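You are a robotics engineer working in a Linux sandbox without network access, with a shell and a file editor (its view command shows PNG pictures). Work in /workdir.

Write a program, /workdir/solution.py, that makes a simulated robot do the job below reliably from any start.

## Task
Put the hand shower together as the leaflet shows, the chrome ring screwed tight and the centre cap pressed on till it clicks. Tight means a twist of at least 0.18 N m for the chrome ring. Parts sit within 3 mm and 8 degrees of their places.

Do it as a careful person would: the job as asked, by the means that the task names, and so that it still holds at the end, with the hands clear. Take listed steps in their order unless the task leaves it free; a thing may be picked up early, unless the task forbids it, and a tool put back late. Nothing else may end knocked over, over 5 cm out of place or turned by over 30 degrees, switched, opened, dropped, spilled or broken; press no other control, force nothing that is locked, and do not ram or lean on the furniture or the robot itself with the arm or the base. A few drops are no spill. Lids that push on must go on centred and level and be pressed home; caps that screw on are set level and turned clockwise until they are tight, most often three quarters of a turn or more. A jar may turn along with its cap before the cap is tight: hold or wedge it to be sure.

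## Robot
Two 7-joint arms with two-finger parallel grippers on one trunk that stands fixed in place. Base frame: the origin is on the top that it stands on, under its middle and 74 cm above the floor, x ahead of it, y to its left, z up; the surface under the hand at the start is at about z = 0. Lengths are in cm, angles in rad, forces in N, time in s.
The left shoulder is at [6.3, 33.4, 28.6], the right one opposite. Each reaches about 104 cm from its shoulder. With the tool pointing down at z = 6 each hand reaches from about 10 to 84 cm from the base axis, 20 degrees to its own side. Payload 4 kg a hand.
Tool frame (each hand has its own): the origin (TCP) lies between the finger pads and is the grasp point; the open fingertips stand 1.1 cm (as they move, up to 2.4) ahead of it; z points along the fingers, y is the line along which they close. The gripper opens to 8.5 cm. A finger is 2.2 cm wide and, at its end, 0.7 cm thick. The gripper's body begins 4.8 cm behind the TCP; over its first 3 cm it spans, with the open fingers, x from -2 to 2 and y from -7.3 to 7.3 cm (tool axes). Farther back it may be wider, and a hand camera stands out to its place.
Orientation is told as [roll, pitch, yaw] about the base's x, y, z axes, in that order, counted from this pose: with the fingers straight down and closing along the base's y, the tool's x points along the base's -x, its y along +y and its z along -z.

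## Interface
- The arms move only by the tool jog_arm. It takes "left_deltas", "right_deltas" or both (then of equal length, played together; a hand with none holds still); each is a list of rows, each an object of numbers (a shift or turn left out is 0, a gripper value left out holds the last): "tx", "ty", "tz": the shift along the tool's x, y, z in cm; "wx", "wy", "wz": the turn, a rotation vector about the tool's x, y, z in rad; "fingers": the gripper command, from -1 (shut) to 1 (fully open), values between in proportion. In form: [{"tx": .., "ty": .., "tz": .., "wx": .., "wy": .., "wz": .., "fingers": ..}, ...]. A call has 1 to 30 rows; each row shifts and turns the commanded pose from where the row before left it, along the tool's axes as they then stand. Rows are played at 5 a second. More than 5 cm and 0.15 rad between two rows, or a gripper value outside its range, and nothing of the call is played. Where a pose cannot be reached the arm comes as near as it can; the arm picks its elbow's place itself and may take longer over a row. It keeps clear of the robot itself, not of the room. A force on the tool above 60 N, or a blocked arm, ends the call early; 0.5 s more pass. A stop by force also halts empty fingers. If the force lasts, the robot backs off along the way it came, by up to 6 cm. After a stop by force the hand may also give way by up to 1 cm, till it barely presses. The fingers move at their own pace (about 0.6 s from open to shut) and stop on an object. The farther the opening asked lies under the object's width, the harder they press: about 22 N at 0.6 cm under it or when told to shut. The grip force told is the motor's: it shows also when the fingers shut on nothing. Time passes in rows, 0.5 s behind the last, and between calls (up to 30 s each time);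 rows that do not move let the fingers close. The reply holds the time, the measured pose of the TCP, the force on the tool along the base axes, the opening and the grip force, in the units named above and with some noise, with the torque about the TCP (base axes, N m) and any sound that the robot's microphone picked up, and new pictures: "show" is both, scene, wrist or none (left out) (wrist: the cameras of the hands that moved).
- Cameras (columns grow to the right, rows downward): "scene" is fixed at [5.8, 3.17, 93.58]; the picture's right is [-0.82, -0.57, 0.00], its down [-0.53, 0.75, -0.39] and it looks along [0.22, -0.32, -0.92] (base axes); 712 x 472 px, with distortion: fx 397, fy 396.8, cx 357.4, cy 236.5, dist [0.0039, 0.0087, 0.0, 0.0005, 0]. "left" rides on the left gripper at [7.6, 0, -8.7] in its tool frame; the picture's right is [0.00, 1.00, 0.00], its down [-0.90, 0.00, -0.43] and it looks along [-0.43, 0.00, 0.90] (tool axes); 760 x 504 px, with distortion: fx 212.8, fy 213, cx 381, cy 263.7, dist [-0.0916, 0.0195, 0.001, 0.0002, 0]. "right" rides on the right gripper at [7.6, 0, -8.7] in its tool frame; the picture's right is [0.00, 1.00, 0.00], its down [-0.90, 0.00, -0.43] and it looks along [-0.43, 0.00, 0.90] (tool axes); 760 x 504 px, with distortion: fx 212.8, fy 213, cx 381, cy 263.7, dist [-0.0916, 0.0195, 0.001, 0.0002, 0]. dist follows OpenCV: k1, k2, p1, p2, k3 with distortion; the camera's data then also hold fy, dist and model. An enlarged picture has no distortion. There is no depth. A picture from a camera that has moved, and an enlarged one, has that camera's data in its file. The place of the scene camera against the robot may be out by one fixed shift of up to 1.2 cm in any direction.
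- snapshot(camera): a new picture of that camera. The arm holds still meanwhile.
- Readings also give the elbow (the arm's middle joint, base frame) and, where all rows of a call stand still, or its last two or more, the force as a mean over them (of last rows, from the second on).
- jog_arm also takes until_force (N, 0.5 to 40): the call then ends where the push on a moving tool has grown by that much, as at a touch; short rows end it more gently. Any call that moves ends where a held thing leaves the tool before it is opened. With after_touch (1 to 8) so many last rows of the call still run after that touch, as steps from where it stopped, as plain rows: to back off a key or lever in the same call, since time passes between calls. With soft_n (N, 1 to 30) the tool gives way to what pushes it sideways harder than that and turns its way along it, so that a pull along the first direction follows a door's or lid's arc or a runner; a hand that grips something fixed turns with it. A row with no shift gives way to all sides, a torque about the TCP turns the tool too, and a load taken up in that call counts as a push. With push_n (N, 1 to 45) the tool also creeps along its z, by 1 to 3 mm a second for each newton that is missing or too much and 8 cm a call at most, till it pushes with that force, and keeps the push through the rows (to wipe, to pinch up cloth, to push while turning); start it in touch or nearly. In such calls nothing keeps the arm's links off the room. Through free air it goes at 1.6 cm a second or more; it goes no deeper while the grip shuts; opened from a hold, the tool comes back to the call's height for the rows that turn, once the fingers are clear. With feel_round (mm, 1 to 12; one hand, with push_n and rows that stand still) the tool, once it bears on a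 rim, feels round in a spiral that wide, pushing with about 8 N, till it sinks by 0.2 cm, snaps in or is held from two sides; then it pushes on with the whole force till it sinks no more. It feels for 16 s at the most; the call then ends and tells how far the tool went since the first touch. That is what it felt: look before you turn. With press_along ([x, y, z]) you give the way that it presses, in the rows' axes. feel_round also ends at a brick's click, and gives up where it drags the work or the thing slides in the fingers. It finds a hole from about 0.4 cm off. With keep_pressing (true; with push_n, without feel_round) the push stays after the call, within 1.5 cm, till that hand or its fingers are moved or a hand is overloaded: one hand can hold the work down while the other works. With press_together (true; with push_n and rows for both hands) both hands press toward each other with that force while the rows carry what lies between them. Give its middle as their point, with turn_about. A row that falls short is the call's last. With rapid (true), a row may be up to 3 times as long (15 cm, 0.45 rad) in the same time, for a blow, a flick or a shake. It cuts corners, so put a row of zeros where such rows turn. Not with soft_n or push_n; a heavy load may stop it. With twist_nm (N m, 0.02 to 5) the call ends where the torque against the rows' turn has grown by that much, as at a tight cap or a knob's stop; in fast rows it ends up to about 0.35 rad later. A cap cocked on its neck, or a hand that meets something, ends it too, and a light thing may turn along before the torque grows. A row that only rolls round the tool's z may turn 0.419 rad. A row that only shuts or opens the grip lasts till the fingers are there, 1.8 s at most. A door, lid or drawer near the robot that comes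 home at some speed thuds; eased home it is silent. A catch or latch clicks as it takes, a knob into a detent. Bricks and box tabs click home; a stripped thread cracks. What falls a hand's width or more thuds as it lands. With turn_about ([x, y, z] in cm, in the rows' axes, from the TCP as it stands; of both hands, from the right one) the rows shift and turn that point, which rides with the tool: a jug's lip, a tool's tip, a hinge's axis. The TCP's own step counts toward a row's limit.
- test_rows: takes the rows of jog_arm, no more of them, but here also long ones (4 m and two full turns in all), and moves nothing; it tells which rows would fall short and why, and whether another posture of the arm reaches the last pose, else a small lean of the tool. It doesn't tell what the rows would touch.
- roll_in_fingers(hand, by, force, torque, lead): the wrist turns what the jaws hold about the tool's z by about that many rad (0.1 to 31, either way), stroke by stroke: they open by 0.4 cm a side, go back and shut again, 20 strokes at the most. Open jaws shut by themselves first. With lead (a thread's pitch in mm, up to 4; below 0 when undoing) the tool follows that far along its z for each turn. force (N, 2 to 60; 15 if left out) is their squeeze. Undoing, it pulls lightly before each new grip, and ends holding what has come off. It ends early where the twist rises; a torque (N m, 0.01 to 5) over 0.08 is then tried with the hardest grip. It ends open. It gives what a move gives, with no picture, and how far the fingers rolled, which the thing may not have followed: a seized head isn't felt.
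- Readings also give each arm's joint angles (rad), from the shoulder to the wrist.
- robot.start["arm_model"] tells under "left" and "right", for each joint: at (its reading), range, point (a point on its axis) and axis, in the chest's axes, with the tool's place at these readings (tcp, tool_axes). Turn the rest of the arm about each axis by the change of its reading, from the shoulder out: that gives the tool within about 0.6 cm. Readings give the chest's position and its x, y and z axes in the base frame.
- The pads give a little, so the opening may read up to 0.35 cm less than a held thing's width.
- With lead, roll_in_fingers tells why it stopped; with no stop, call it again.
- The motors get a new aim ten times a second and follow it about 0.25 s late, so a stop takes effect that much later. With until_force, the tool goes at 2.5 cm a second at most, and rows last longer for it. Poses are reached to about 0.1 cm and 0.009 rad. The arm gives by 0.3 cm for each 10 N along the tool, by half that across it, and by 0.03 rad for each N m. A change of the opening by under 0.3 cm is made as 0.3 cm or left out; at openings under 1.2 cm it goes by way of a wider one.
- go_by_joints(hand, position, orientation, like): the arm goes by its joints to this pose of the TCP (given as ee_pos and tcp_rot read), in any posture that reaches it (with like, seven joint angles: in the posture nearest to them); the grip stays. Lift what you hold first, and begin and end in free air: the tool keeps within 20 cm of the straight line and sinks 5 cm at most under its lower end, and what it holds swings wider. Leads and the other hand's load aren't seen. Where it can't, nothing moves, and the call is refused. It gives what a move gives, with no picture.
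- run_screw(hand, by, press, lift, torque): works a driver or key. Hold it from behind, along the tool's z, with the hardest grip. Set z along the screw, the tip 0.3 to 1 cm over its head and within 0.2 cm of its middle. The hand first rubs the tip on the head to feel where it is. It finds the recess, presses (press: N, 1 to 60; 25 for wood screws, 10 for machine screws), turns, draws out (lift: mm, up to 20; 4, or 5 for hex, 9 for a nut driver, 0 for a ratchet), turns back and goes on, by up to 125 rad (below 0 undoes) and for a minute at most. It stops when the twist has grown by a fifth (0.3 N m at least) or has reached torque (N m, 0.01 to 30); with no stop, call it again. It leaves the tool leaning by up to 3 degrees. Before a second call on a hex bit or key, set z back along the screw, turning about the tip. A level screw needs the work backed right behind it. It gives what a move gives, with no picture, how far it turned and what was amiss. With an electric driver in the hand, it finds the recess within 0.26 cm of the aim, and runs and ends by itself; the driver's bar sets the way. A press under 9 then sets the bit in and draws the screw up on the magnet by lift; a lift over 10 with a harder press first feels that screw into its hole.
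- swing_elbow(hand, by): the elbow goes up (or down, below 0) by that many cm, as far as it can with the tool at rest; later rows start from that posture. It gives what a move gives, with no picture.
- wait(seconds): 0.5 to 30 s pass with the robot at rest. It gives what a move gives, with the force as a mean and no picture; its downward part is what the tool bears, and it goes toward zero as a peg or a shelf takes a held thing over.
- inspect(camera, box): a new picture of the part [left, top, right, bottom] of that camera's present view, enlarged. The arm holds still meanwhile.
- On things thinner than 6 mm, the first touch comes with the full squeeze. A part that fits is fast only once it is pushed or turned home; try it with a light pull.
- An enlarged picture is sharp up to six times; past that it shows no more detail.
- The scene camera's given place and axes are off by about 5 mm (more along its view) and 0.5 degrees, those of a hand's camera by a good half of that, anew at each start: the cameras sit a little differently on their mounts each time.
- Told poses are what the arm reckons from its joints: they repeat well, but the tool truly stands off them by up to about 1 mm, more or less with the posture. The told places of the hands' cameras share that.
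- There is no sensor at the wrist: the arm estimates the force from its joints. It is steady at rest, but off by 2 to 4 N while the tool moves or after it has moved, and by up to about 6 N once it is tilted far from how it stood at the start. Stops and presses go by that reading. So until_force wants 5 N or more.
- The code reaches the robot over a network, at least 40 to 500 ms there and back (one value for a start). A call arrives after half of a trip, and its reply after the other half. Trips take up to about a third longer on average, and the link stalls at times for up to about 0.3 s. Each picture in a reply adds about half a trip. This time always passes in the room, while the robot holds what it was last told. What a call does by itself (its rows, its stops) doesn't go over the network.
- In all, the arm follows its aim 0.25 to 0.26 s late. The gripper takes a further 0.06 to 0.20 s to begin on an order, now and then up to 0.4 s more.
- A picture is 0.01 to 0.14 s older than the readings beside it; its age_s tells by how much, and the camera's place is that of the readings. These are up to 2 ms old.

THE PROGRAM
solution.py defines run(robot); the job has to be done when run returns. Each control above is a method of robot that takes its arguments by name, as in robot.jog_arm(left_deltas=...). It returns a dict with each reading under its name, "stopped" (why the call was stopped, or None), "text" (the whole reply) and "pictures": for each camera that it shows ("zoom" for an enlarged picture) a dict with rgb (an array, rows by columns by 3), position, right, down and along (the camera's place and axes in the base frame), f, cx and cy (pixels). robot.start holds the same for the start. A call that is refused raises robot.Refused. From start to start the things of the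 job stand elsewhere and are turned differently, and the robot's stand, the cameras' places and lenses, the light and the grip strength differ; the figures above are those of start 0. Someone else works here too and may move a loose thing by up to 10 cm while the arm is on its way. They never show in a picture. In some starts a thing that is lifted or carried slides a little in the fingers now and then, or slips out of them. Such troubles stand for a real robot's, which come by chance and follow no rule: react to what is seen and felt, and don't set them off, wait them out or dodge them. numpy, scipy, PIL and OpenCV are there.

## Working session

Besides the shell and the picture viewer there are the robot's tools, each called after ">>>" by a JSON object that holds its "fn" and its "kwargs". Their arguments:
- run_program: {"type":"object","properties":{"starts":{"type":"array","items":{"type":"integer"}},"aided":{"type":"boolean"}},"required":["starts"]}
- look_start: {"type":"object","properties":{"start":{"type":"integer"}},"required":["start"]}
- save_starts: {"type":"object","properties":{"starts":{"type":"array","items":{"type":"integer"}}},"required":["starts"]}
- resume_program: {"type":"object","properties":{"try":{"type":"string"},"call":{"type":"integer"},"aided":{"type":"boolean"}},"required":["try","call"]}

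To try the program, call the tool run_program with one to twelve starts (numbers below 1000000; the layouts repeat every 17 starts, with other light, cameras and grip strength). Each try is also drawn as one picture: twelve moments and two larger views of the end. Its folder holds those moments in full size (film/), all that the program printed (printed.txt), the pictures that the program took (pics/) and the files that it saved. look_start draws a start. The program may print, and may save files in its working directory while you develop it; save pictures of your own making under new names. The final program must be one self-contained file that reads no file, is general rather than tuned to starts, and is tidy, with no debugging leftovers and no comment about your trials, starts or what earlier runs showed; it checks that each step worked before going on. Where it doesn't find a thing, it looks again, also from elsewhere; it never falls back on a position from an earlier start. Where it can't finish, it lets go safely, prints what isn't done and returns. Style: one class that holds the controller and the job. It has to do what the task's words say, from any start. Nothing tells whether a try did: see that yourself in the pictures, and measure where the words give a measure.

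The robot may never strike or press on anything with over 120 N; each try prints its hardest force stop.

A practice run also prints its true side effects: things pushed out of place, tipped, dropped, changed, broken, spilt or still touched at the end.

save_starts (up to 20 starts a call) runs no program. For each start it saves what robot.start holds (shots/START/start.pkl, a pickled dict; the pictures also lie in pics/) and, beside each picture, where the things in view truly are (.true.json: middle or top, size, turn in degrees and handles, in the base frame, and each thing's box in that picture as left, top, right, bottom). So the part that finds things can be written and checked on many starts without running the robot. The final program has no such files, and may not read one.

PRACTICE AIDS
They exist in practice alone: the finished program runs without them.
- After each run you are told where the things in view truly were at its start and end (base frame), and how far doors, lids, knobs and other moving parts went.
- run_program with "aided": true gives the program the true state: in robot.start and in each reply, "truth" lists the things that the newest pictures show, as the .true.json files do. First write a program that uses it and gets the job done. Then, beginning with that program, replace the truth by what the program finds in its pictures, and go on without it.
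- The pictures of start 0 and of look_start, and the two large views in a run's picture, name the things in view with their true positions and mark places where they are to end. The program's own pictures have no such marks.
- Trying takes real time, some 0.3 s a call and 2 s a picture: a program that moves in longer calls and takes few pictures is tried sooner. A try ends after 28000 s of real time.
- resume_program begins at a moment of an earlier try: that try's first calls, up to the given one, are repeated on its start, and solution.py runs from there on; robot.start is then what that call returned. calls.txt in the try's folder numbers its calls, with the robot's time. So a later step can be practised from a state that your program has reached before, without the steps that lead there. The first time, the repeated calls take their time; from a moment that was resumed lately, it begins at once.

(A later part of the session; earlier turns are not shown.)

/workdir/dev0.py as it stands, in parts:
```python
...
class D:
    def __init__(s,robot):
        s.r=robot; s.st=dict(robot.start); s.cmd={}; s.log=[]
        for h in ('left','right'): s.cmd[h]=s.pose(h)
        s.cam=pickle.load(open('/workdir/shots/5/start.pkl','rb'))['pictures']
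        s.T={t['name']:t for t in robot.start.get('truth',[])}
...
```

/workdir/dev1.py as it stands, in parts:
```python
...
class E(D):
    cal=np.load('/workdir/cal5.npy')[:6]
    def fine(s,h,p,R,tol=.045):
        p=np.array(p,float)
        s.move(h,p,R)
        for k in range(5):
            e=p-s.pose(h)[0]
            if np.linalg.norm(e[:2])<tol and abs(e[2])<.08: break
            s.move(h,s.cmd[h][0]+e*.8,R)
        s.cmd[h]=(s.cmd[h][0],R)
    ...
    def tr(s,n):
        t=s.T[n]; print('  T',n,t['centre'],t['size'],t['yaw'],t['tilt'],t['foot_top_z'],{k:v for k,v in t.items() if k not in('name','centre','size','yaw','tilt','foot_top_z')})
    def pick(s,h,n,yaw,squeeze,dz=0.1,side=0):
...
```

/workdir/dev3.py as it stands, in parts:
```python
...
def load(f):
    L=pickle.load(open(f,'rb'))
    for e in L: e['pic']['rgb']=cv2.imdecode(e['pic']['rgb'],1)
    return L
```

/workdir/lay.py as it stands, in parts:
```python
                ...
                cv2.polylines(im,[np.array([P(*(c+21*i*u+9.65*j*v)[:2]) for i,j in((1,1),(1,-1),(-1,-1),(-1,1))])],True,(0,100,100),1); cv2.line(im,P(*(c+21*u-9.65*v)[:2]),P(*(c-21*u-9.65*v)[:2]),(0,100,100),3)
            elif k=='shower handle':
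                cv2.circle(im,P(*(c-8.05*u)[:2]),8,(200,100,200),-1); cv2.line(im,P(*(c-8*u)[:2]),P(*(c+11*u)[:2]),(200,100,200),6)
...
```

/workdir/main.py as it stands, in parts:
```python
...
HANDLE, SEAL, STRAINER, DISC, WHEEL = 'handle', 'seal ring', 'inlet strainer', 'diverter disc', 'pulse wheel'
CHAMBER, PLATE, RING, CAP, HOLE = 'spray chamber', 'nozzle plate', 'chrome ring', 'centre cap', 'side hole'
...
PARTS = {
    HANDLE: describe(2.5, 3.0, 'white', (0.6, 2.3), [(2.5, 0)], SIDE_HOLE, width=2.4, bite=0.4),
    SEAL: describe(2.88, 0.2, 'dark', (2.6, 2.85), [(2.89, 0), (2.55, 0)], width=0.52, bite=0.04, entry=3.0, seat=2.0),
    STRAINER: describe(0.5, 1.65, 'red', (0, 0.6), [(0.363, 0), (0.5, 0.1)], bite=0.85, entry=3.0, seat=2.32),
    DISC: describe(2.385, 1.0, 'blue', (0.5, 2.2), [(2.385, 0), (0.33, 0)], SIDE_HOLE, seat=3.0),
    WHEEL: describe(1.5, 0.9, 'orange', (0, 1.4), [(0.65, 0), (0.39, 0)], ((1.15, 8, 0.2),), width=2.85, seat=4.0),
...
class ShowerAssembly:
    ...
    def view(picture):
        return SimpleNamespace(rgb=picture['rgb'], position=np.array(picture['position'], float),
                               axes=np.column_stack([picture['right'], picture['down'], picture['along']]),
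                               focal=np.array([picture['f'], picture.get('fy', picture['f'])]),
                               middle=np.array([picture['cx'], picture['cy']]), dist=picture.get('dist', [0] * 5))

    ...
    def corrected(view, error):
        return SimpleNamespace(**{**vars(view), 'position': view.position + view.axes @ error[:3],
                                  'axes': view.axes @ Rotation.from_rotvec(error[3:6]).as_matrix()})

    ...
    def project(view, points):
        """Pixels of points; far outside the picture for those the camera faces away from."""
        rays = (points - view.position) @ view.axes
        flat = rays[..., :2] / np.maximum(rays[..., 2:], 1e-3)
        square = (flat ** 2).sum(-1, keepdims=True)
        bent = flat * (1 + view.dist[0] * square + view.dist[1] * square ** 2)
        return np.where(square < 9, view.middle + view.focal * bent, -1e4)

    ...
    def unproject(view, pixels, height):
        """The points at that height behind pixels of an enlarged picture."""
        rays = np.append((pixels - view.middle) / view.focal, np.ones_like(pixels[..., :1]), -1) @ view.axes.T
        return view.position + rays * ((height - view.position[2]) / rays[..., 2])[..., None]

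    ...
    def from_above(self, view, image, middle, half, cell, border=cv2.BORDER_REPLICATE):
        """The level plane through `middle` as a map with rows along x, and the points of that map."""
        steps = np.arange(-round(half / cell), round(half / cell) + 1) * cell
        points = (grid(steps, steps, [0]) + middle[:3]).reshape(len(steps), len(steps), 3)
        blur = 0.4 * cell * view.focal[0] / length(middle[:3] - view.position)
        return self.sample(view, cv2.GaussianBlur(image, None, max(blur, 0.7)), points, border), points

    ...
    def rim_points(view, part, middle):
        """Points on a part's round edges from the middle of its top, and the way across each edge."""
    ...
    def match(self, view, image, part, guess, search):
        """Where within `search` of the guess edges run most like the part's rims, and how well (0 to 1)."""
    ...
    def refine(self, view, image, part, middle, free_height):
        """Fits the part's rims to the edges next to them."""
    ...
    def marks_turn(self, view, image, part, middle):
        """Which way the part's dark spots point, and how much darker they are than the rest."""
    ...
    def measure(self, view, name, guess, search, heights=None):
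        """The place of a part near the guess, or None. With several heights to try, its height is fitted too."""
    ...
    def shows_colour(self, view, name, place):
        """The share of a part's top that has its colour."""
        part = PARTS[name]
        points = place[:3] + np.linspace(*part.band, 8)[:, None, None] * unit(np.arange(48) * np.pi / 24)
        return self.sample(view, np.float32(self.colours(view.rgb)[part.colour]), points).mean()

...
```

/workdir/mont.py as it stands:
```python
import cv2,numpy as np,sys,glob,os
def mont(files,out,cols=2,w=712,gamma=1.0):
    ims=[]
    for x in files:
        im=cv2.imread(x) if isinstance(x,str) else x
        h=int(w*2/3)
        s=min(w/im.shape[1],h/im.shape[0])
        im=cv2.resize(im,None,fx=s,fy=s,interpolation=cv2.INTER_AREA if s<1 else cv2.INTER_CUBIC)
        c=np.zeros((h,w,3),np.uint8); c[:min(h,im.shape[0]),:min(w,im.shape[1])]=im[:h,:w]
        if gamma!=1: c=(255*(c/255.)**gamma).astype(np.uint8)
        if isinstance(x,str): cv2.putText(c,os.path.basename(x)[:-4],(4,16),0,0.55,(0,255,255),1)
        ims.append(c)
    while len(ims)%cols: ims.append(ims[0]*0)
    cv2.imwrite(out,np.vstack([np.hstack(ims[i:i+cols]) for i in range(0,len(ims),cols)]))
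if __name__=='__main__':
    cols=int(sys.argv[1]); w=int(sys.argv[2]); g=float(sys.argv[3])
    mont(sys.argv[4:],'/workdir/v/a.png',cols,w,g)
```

```bash
cd /workdir && cat > t_meas.py <<'E'
import pickle,numpy as np,time,cv2
from types import SimpleNamespace as NS
from main import *
from mont import mont
A=ShowerAssembly(NS(start=pickle.load(open('shots/5/start.pkl','rb'))))
L=pickle.load(open('runs/012_start5/log.pkl','rb')); cal=np.load('cal5.npy')[:6]; ims=[]
for i,e in enumerate(L):
    tag=e['tag']; name=next((n for n in PARTS if tag.startswith(n)),None)
    if tag=='head':
        if i>20: continue
        name=HANDLE
    if i>=25 and tag.endswith(('down','left')): continue
    v=A.corrected(A.view(e['pic']),cal); X=np.array(e['X'],float); P=PARTS[name]
    if name==SEAL: X[2]-=.2
    if tag=='head': X[2]=3
    if tag.endswith('above'): X[2]=e['X'][2]+P.height
    if tag.endswith(('down','left')): X[2]=e['T'][name]['foot_top_z'][0]+P.height
    t0=time.time(); img=np.log(v.rgb.astype(np.float32)+12)
    m,sc=A.match(v,img,P,X+[.2,-.2,0],.6)
    r=A.measure(v,name,np.append(X+[.2,-.2,0],0),.6); dt=time.time()-t0
    fr=A.refine(v,img,P,m,True)
    mk=A.marks_turn(v,img,P,m if r is None else r[:3]) if P.marks else (0,0)
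    print(i,tag,'score %.2f'%sc,None if r is None else (r[:3]-X).round(3),'free dz %.2f'%(fr[2]-X[2]),'turn %.0f %.2f'%(np.degrees(mk[0]),mk[1]),e['T'].get(name,e['T']['shower handle'])['yaw'],'col %.2f'%A.shows_colour(v,name,X),'%.2fs'%dt)
    im=(255*(v.rgb[...,::-1]/255.)**.6).astype(np.uint8).copy()
    c=m if r is None else r[:3]
    for p in A.project(v,c+A.rim_points(v,P,c)[0]): cv2.circle(im,tuple(np.rint(p).astype(int)),2,(0,255,255) if r is not None else (0,0,255),-1)
    cv2.putText(im,f'{i} {tag}',(5,30),0,1,(0,255,0),2); ims.append(im)
mont(ims,'v/a.png',6,330)
E
python t_meas.py
```

```text
0 seal ring score 0.99 [-0.008  0.078  0.   ] free dz 0.09 turn 0 0.00 0.0 col 0.96 0.05s
1 seal ring gripped score 0.72 [-0.093  0.044  0.   ] free dz 0.13 turn 0 0.00 1.0 col 0.96 0.04s
2 seal ring lifted score 0.76 [-0.073  0.078  0.   ] free dz 0.09 turn 0 0.00 1.0 col 0.97 0.03s
3 head score 0.99 [ 0.049 -0.004 -0.   ] free dz -0.13 turn 182 1.14 -6.0 col 0.95 0.05s
4 seal ring above score 0.66 [-0.046 -0.026 -0.   ] free dz -0.02 turn 0 0.00 91.0 col 0.97 0.04s
5 seal ring down score 0.58 [ 0.038  0.086 -0.   ] free dz -0.09 turn 0 0.00 91.0 col 0.96 0.03s
6 seal ring left score 0.77 [-0.263 -0.013  0.   ] free dz 0.06 turn 0 0.00 91.0 col 0.44 0.03s
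7 inlet strainer score 0.99 [-0.02   0.047  0.   ] free dz 0.10 turn 0 0.00 117.0 col 0.24 0.01s
8 inlet strainer gripped score 0.70 [-0.058  0.015  0.   ] free dz 0.03 turn 0 0.00 117.0 col 0.17 0.02s
9 inlet strainer lifted score 0.75 [-0.027  0.015 -0.   ] free dz -0.08 turn 0 0.00 118.0 col 0.14 0.02s
10 head score 1.00 [0.041 0.021 0.   ] free dz 0.03 turn 185 0.88 -6.0 col 0.96 0.05s
11 inlet strainer above score 0.61 [-0.136  0.05  -0.   ] free dz -0.57 turn 0 0.00 1.0 col 0.05 0.02s
12 inlet strainer down score 0.55 [-0.234 -0.013  0.   ] free dz 0.23 turn 0 0.00 1.0 col 0.04 0.02s
13 inlet strainer left score 0.75 [-0.005  0.058  0.   ] free dz 0.21 turn 0 0.00 5.0 col 0.14 0.01s
14 diverter disc score 0.99 [-0.029  0.081  0.   ] free dz 0.03 turn 300 1.62 125.0 col 0.94 0.05s
15 diverter disc gripped score 0.95 [-0.019  0.068 -0.   ] free dz -0.03 turn 308 1.49 125.0 col 0.97 0.05s
16 diverter disc lifted score 0.90 [ 0.016  0.049 -0.   ] free dz -0.05 turn 300 1.13 125.0 col 0.96 0.05s
17 head score 1.00 [0.002 0.041 0.   ] free dz 0.04 turn 151 0.79 -6.0 col 0.94 0.05s
18 diverter disc above score 0.96 [-0.006  0.063  0.   ] free dz 0.04 turn 172 0.41 -6.0 col 0.98 0.05s
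19 diverter disc down score 0.73 [-0.03   0.014 -0.   ] free dz -0.05 turn 173 0.42 -6.0 col 0.99 0.05s
20 diverter disc left score 0.73 [-0.002  0.069  0.   ] free dz 0.32 turn 173 0.76 0.0 col 0.95 0.05s
21 pulse wheel score 0.71 [ 0.04   0.107 -0.   ] free dz -0.06 turn 1 0.30 152.0 col 0.29 0.03s
22 pulse wheel gripped score 0.67 [ 0.036  0.041 -0.   ] free dz -0.50 turn 40 0.15 152.0 col 0.26 0.03s
23 pulse wheel lifted score 0.60 None free dz -0.41 turn 39 0.10 152.0 col 0.19 0.03s
25 pulse wheel above score 0.63 [-0.058  0.022 -0.   ] free dz -0.48 turn 20 0.22 133.0 col 0.18 0.03s
28 spray chamber score 0.99 [0.024 0.077 0.   ] free dz 0.05 turn 86 1.13 -94.0 col 1.00 0.05s
29 spray chamber gripped score 0.92 [-0.058  0.045 -0.   ] free dz -0.08 turn 86 0.51 -94.0 col 1.00 0.05s
30 spray chamber lifted score 0.83 [ 0.03  0.04 -0.  ] free dz -0.13 turn 86 0.55 -94.0 col 0.99 0.05s
32 spray chamber above score 0.88 [-0.061 -0.045 -0.   ] free dz -0.14 turn 57 0.49 -123.0 col 0.97 0.05s
35 nozzle plate score 0.99 [0.041 0.03  0.   ] free dz 0.10 turn 2 1.14 2.0 col 0.90 0.05s
36 nozzle plate gripped score 0.92 [ 0.056 -0.005 -0.   ] free dz -0.03 turn 2 1.07 2.0 col 0.76 0.05s
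37 nozzle plate lifted score 0.93 [-0.016 -0.072 -0.   ] free dz -0.05 turn 2 1.03 2.0 col 0.85 0.05s
39 nozzle plate above score 0.92 [-0.095 -0.077 -0.   ] free dz -0.04 turn 158 1.08 -22.0 col 0.83 0.05s
42 chrome ring score 0.98 [0.026 0.118 0.   ] free dz 0.07 turn 0 0.00 -104.0 col 1.00 0.03s
43 chrome ring gripped score 0.83 [-0.003 -0.104  0.   ] free dz 0.12 turn 0 0.00 -104.0 col 1.00 0.04s
44 chrome ring lifted score 0.82 [ 0.046 -0.117  0.   ] free dz 0.01 turn 0 0.00 -104.0 col 0.07 0.04s
```

View /workdir/v/a.png

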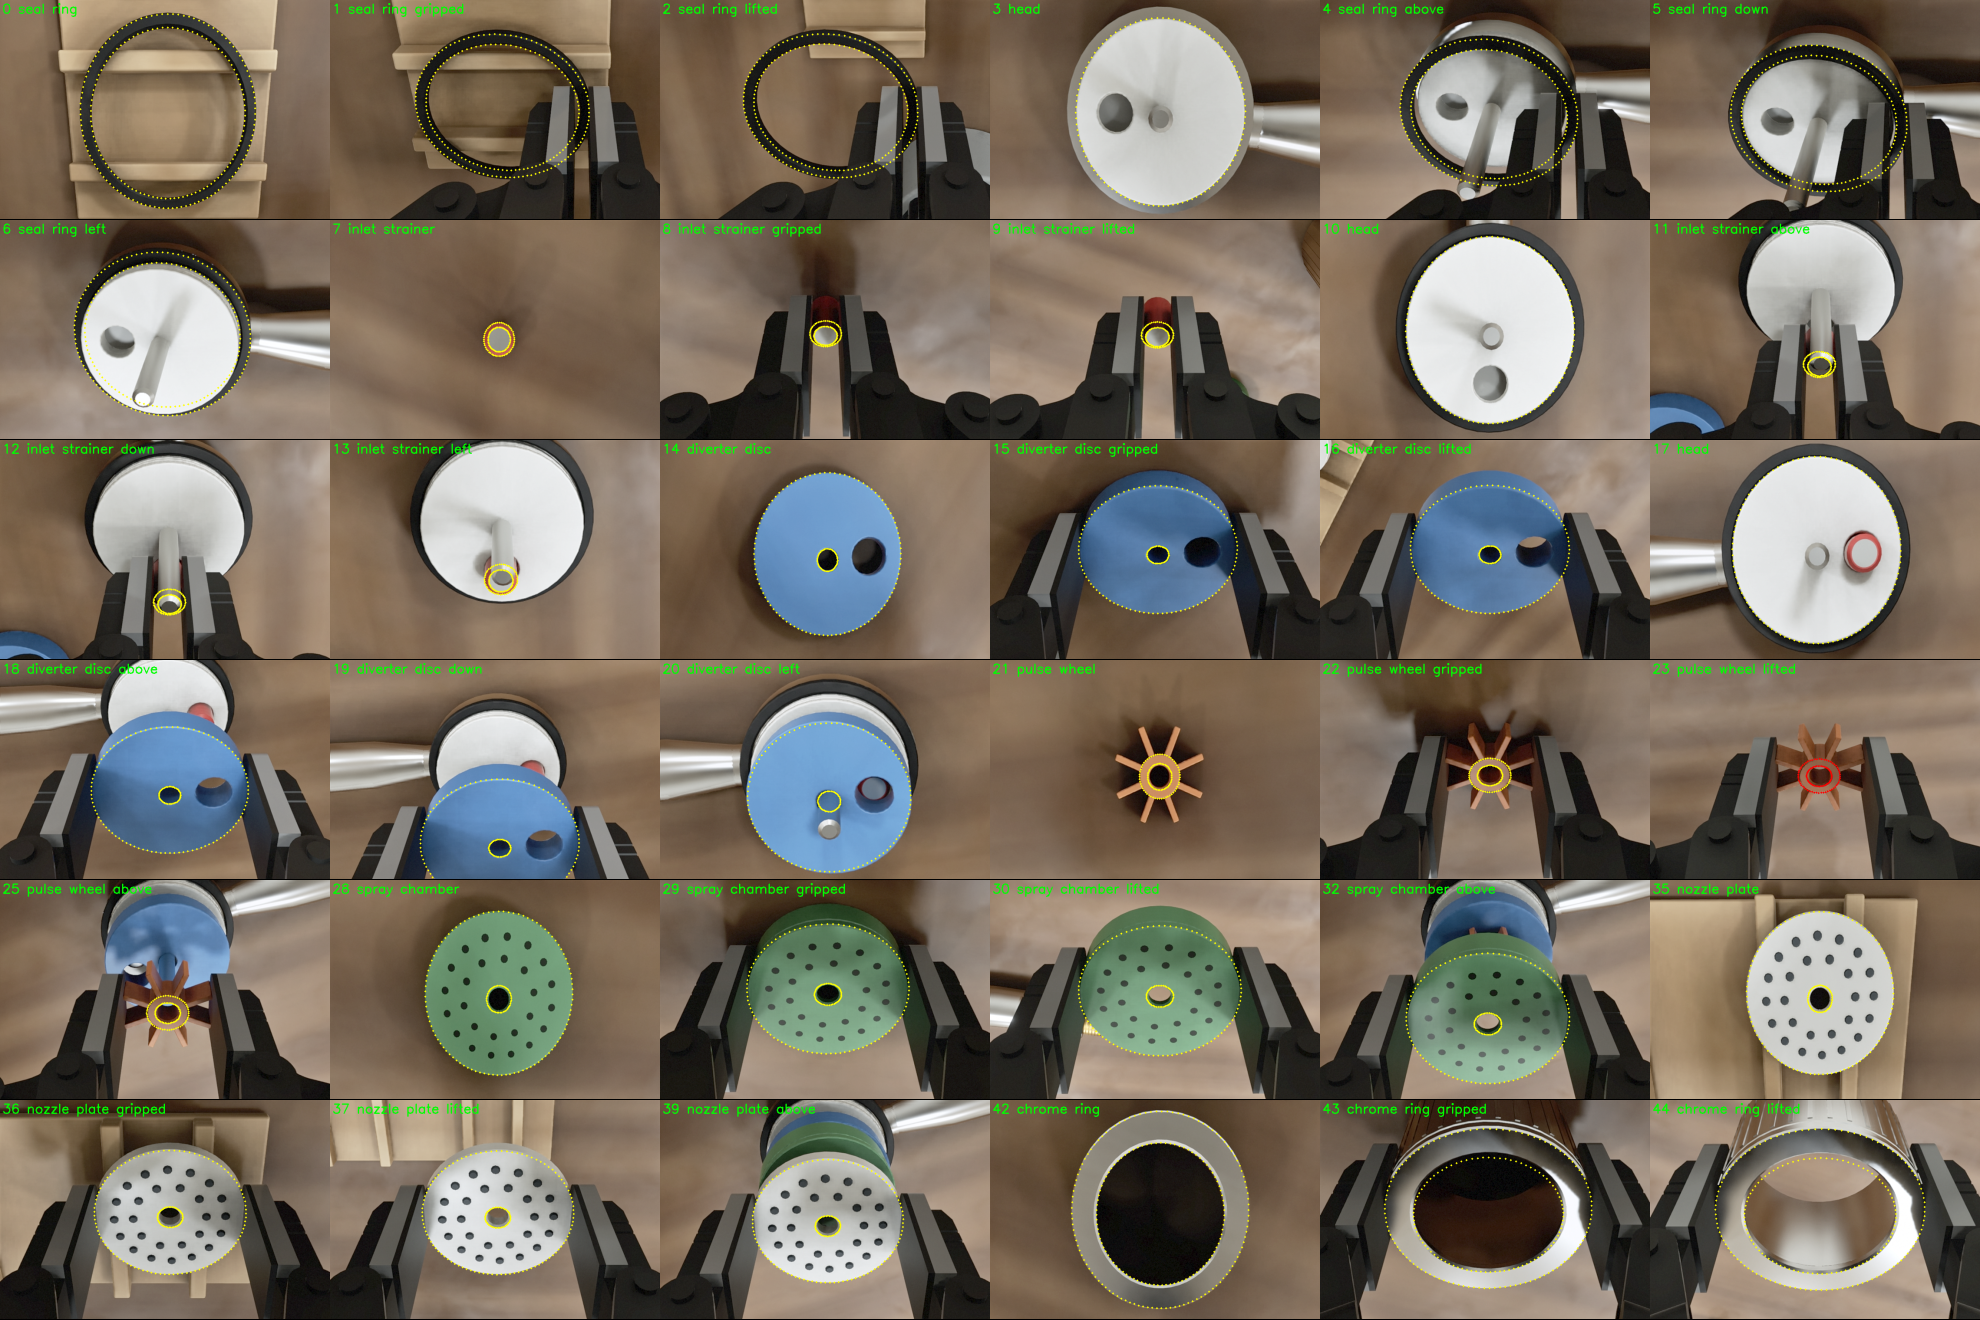

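```bash
cd /workdir && cat > t_rect.py <<'E'
import pickle,numpy as np,time,cv2
from types import SimpleNamespace as NS
from main import *
from mont import mont
A=ShowerAssembly(NS(start=pickle.load(open('shots/5/start.pkl','rb'))))
L=pickle.load(open('runs/012_start5/log.pkl','rb')); cal=np.load('cal5.npy')[:6]; ims=[]
for i,name,z,half in [(42,RING,3.7,3.1),(43,RING,3.7,3.1),(1,SEAL,1.3,3.1),(7,STRAINER,1.65,.8),(8,STRAINER,1.65,.8),(22,WHEEL,.9,1.0)]:
    e=L[i]; v=A.corrected(A.view(e['pic']),cal); X=np.array(e['X'],float); X[2]=z
    r=A.measure(v,name,np.append(X,0),.6)
    im,pts=A.from_above(v,v.rgb,r[:3],half,half/320)
    im=(255*(im[...,::-1]/255.)**.55).astype(np.uint8).copy()
    for p in A.unproject(v,A.project(v,r[:3]+A.rim_points(v,PARTS[name],r[:3])[0]),z): cv2.circle(im,tuple(np.rint((p-r[:3])[1::-1]/half*320+320).astype(int)),1,(0,255,255),-1)
    ims.append(im)
cv2.imwrite('v/a.png',np.vstack([np.hstack(ims[i:i+3]) for i in (0,3)]))
E
python t_rect.py
```

```text
(no output)
```

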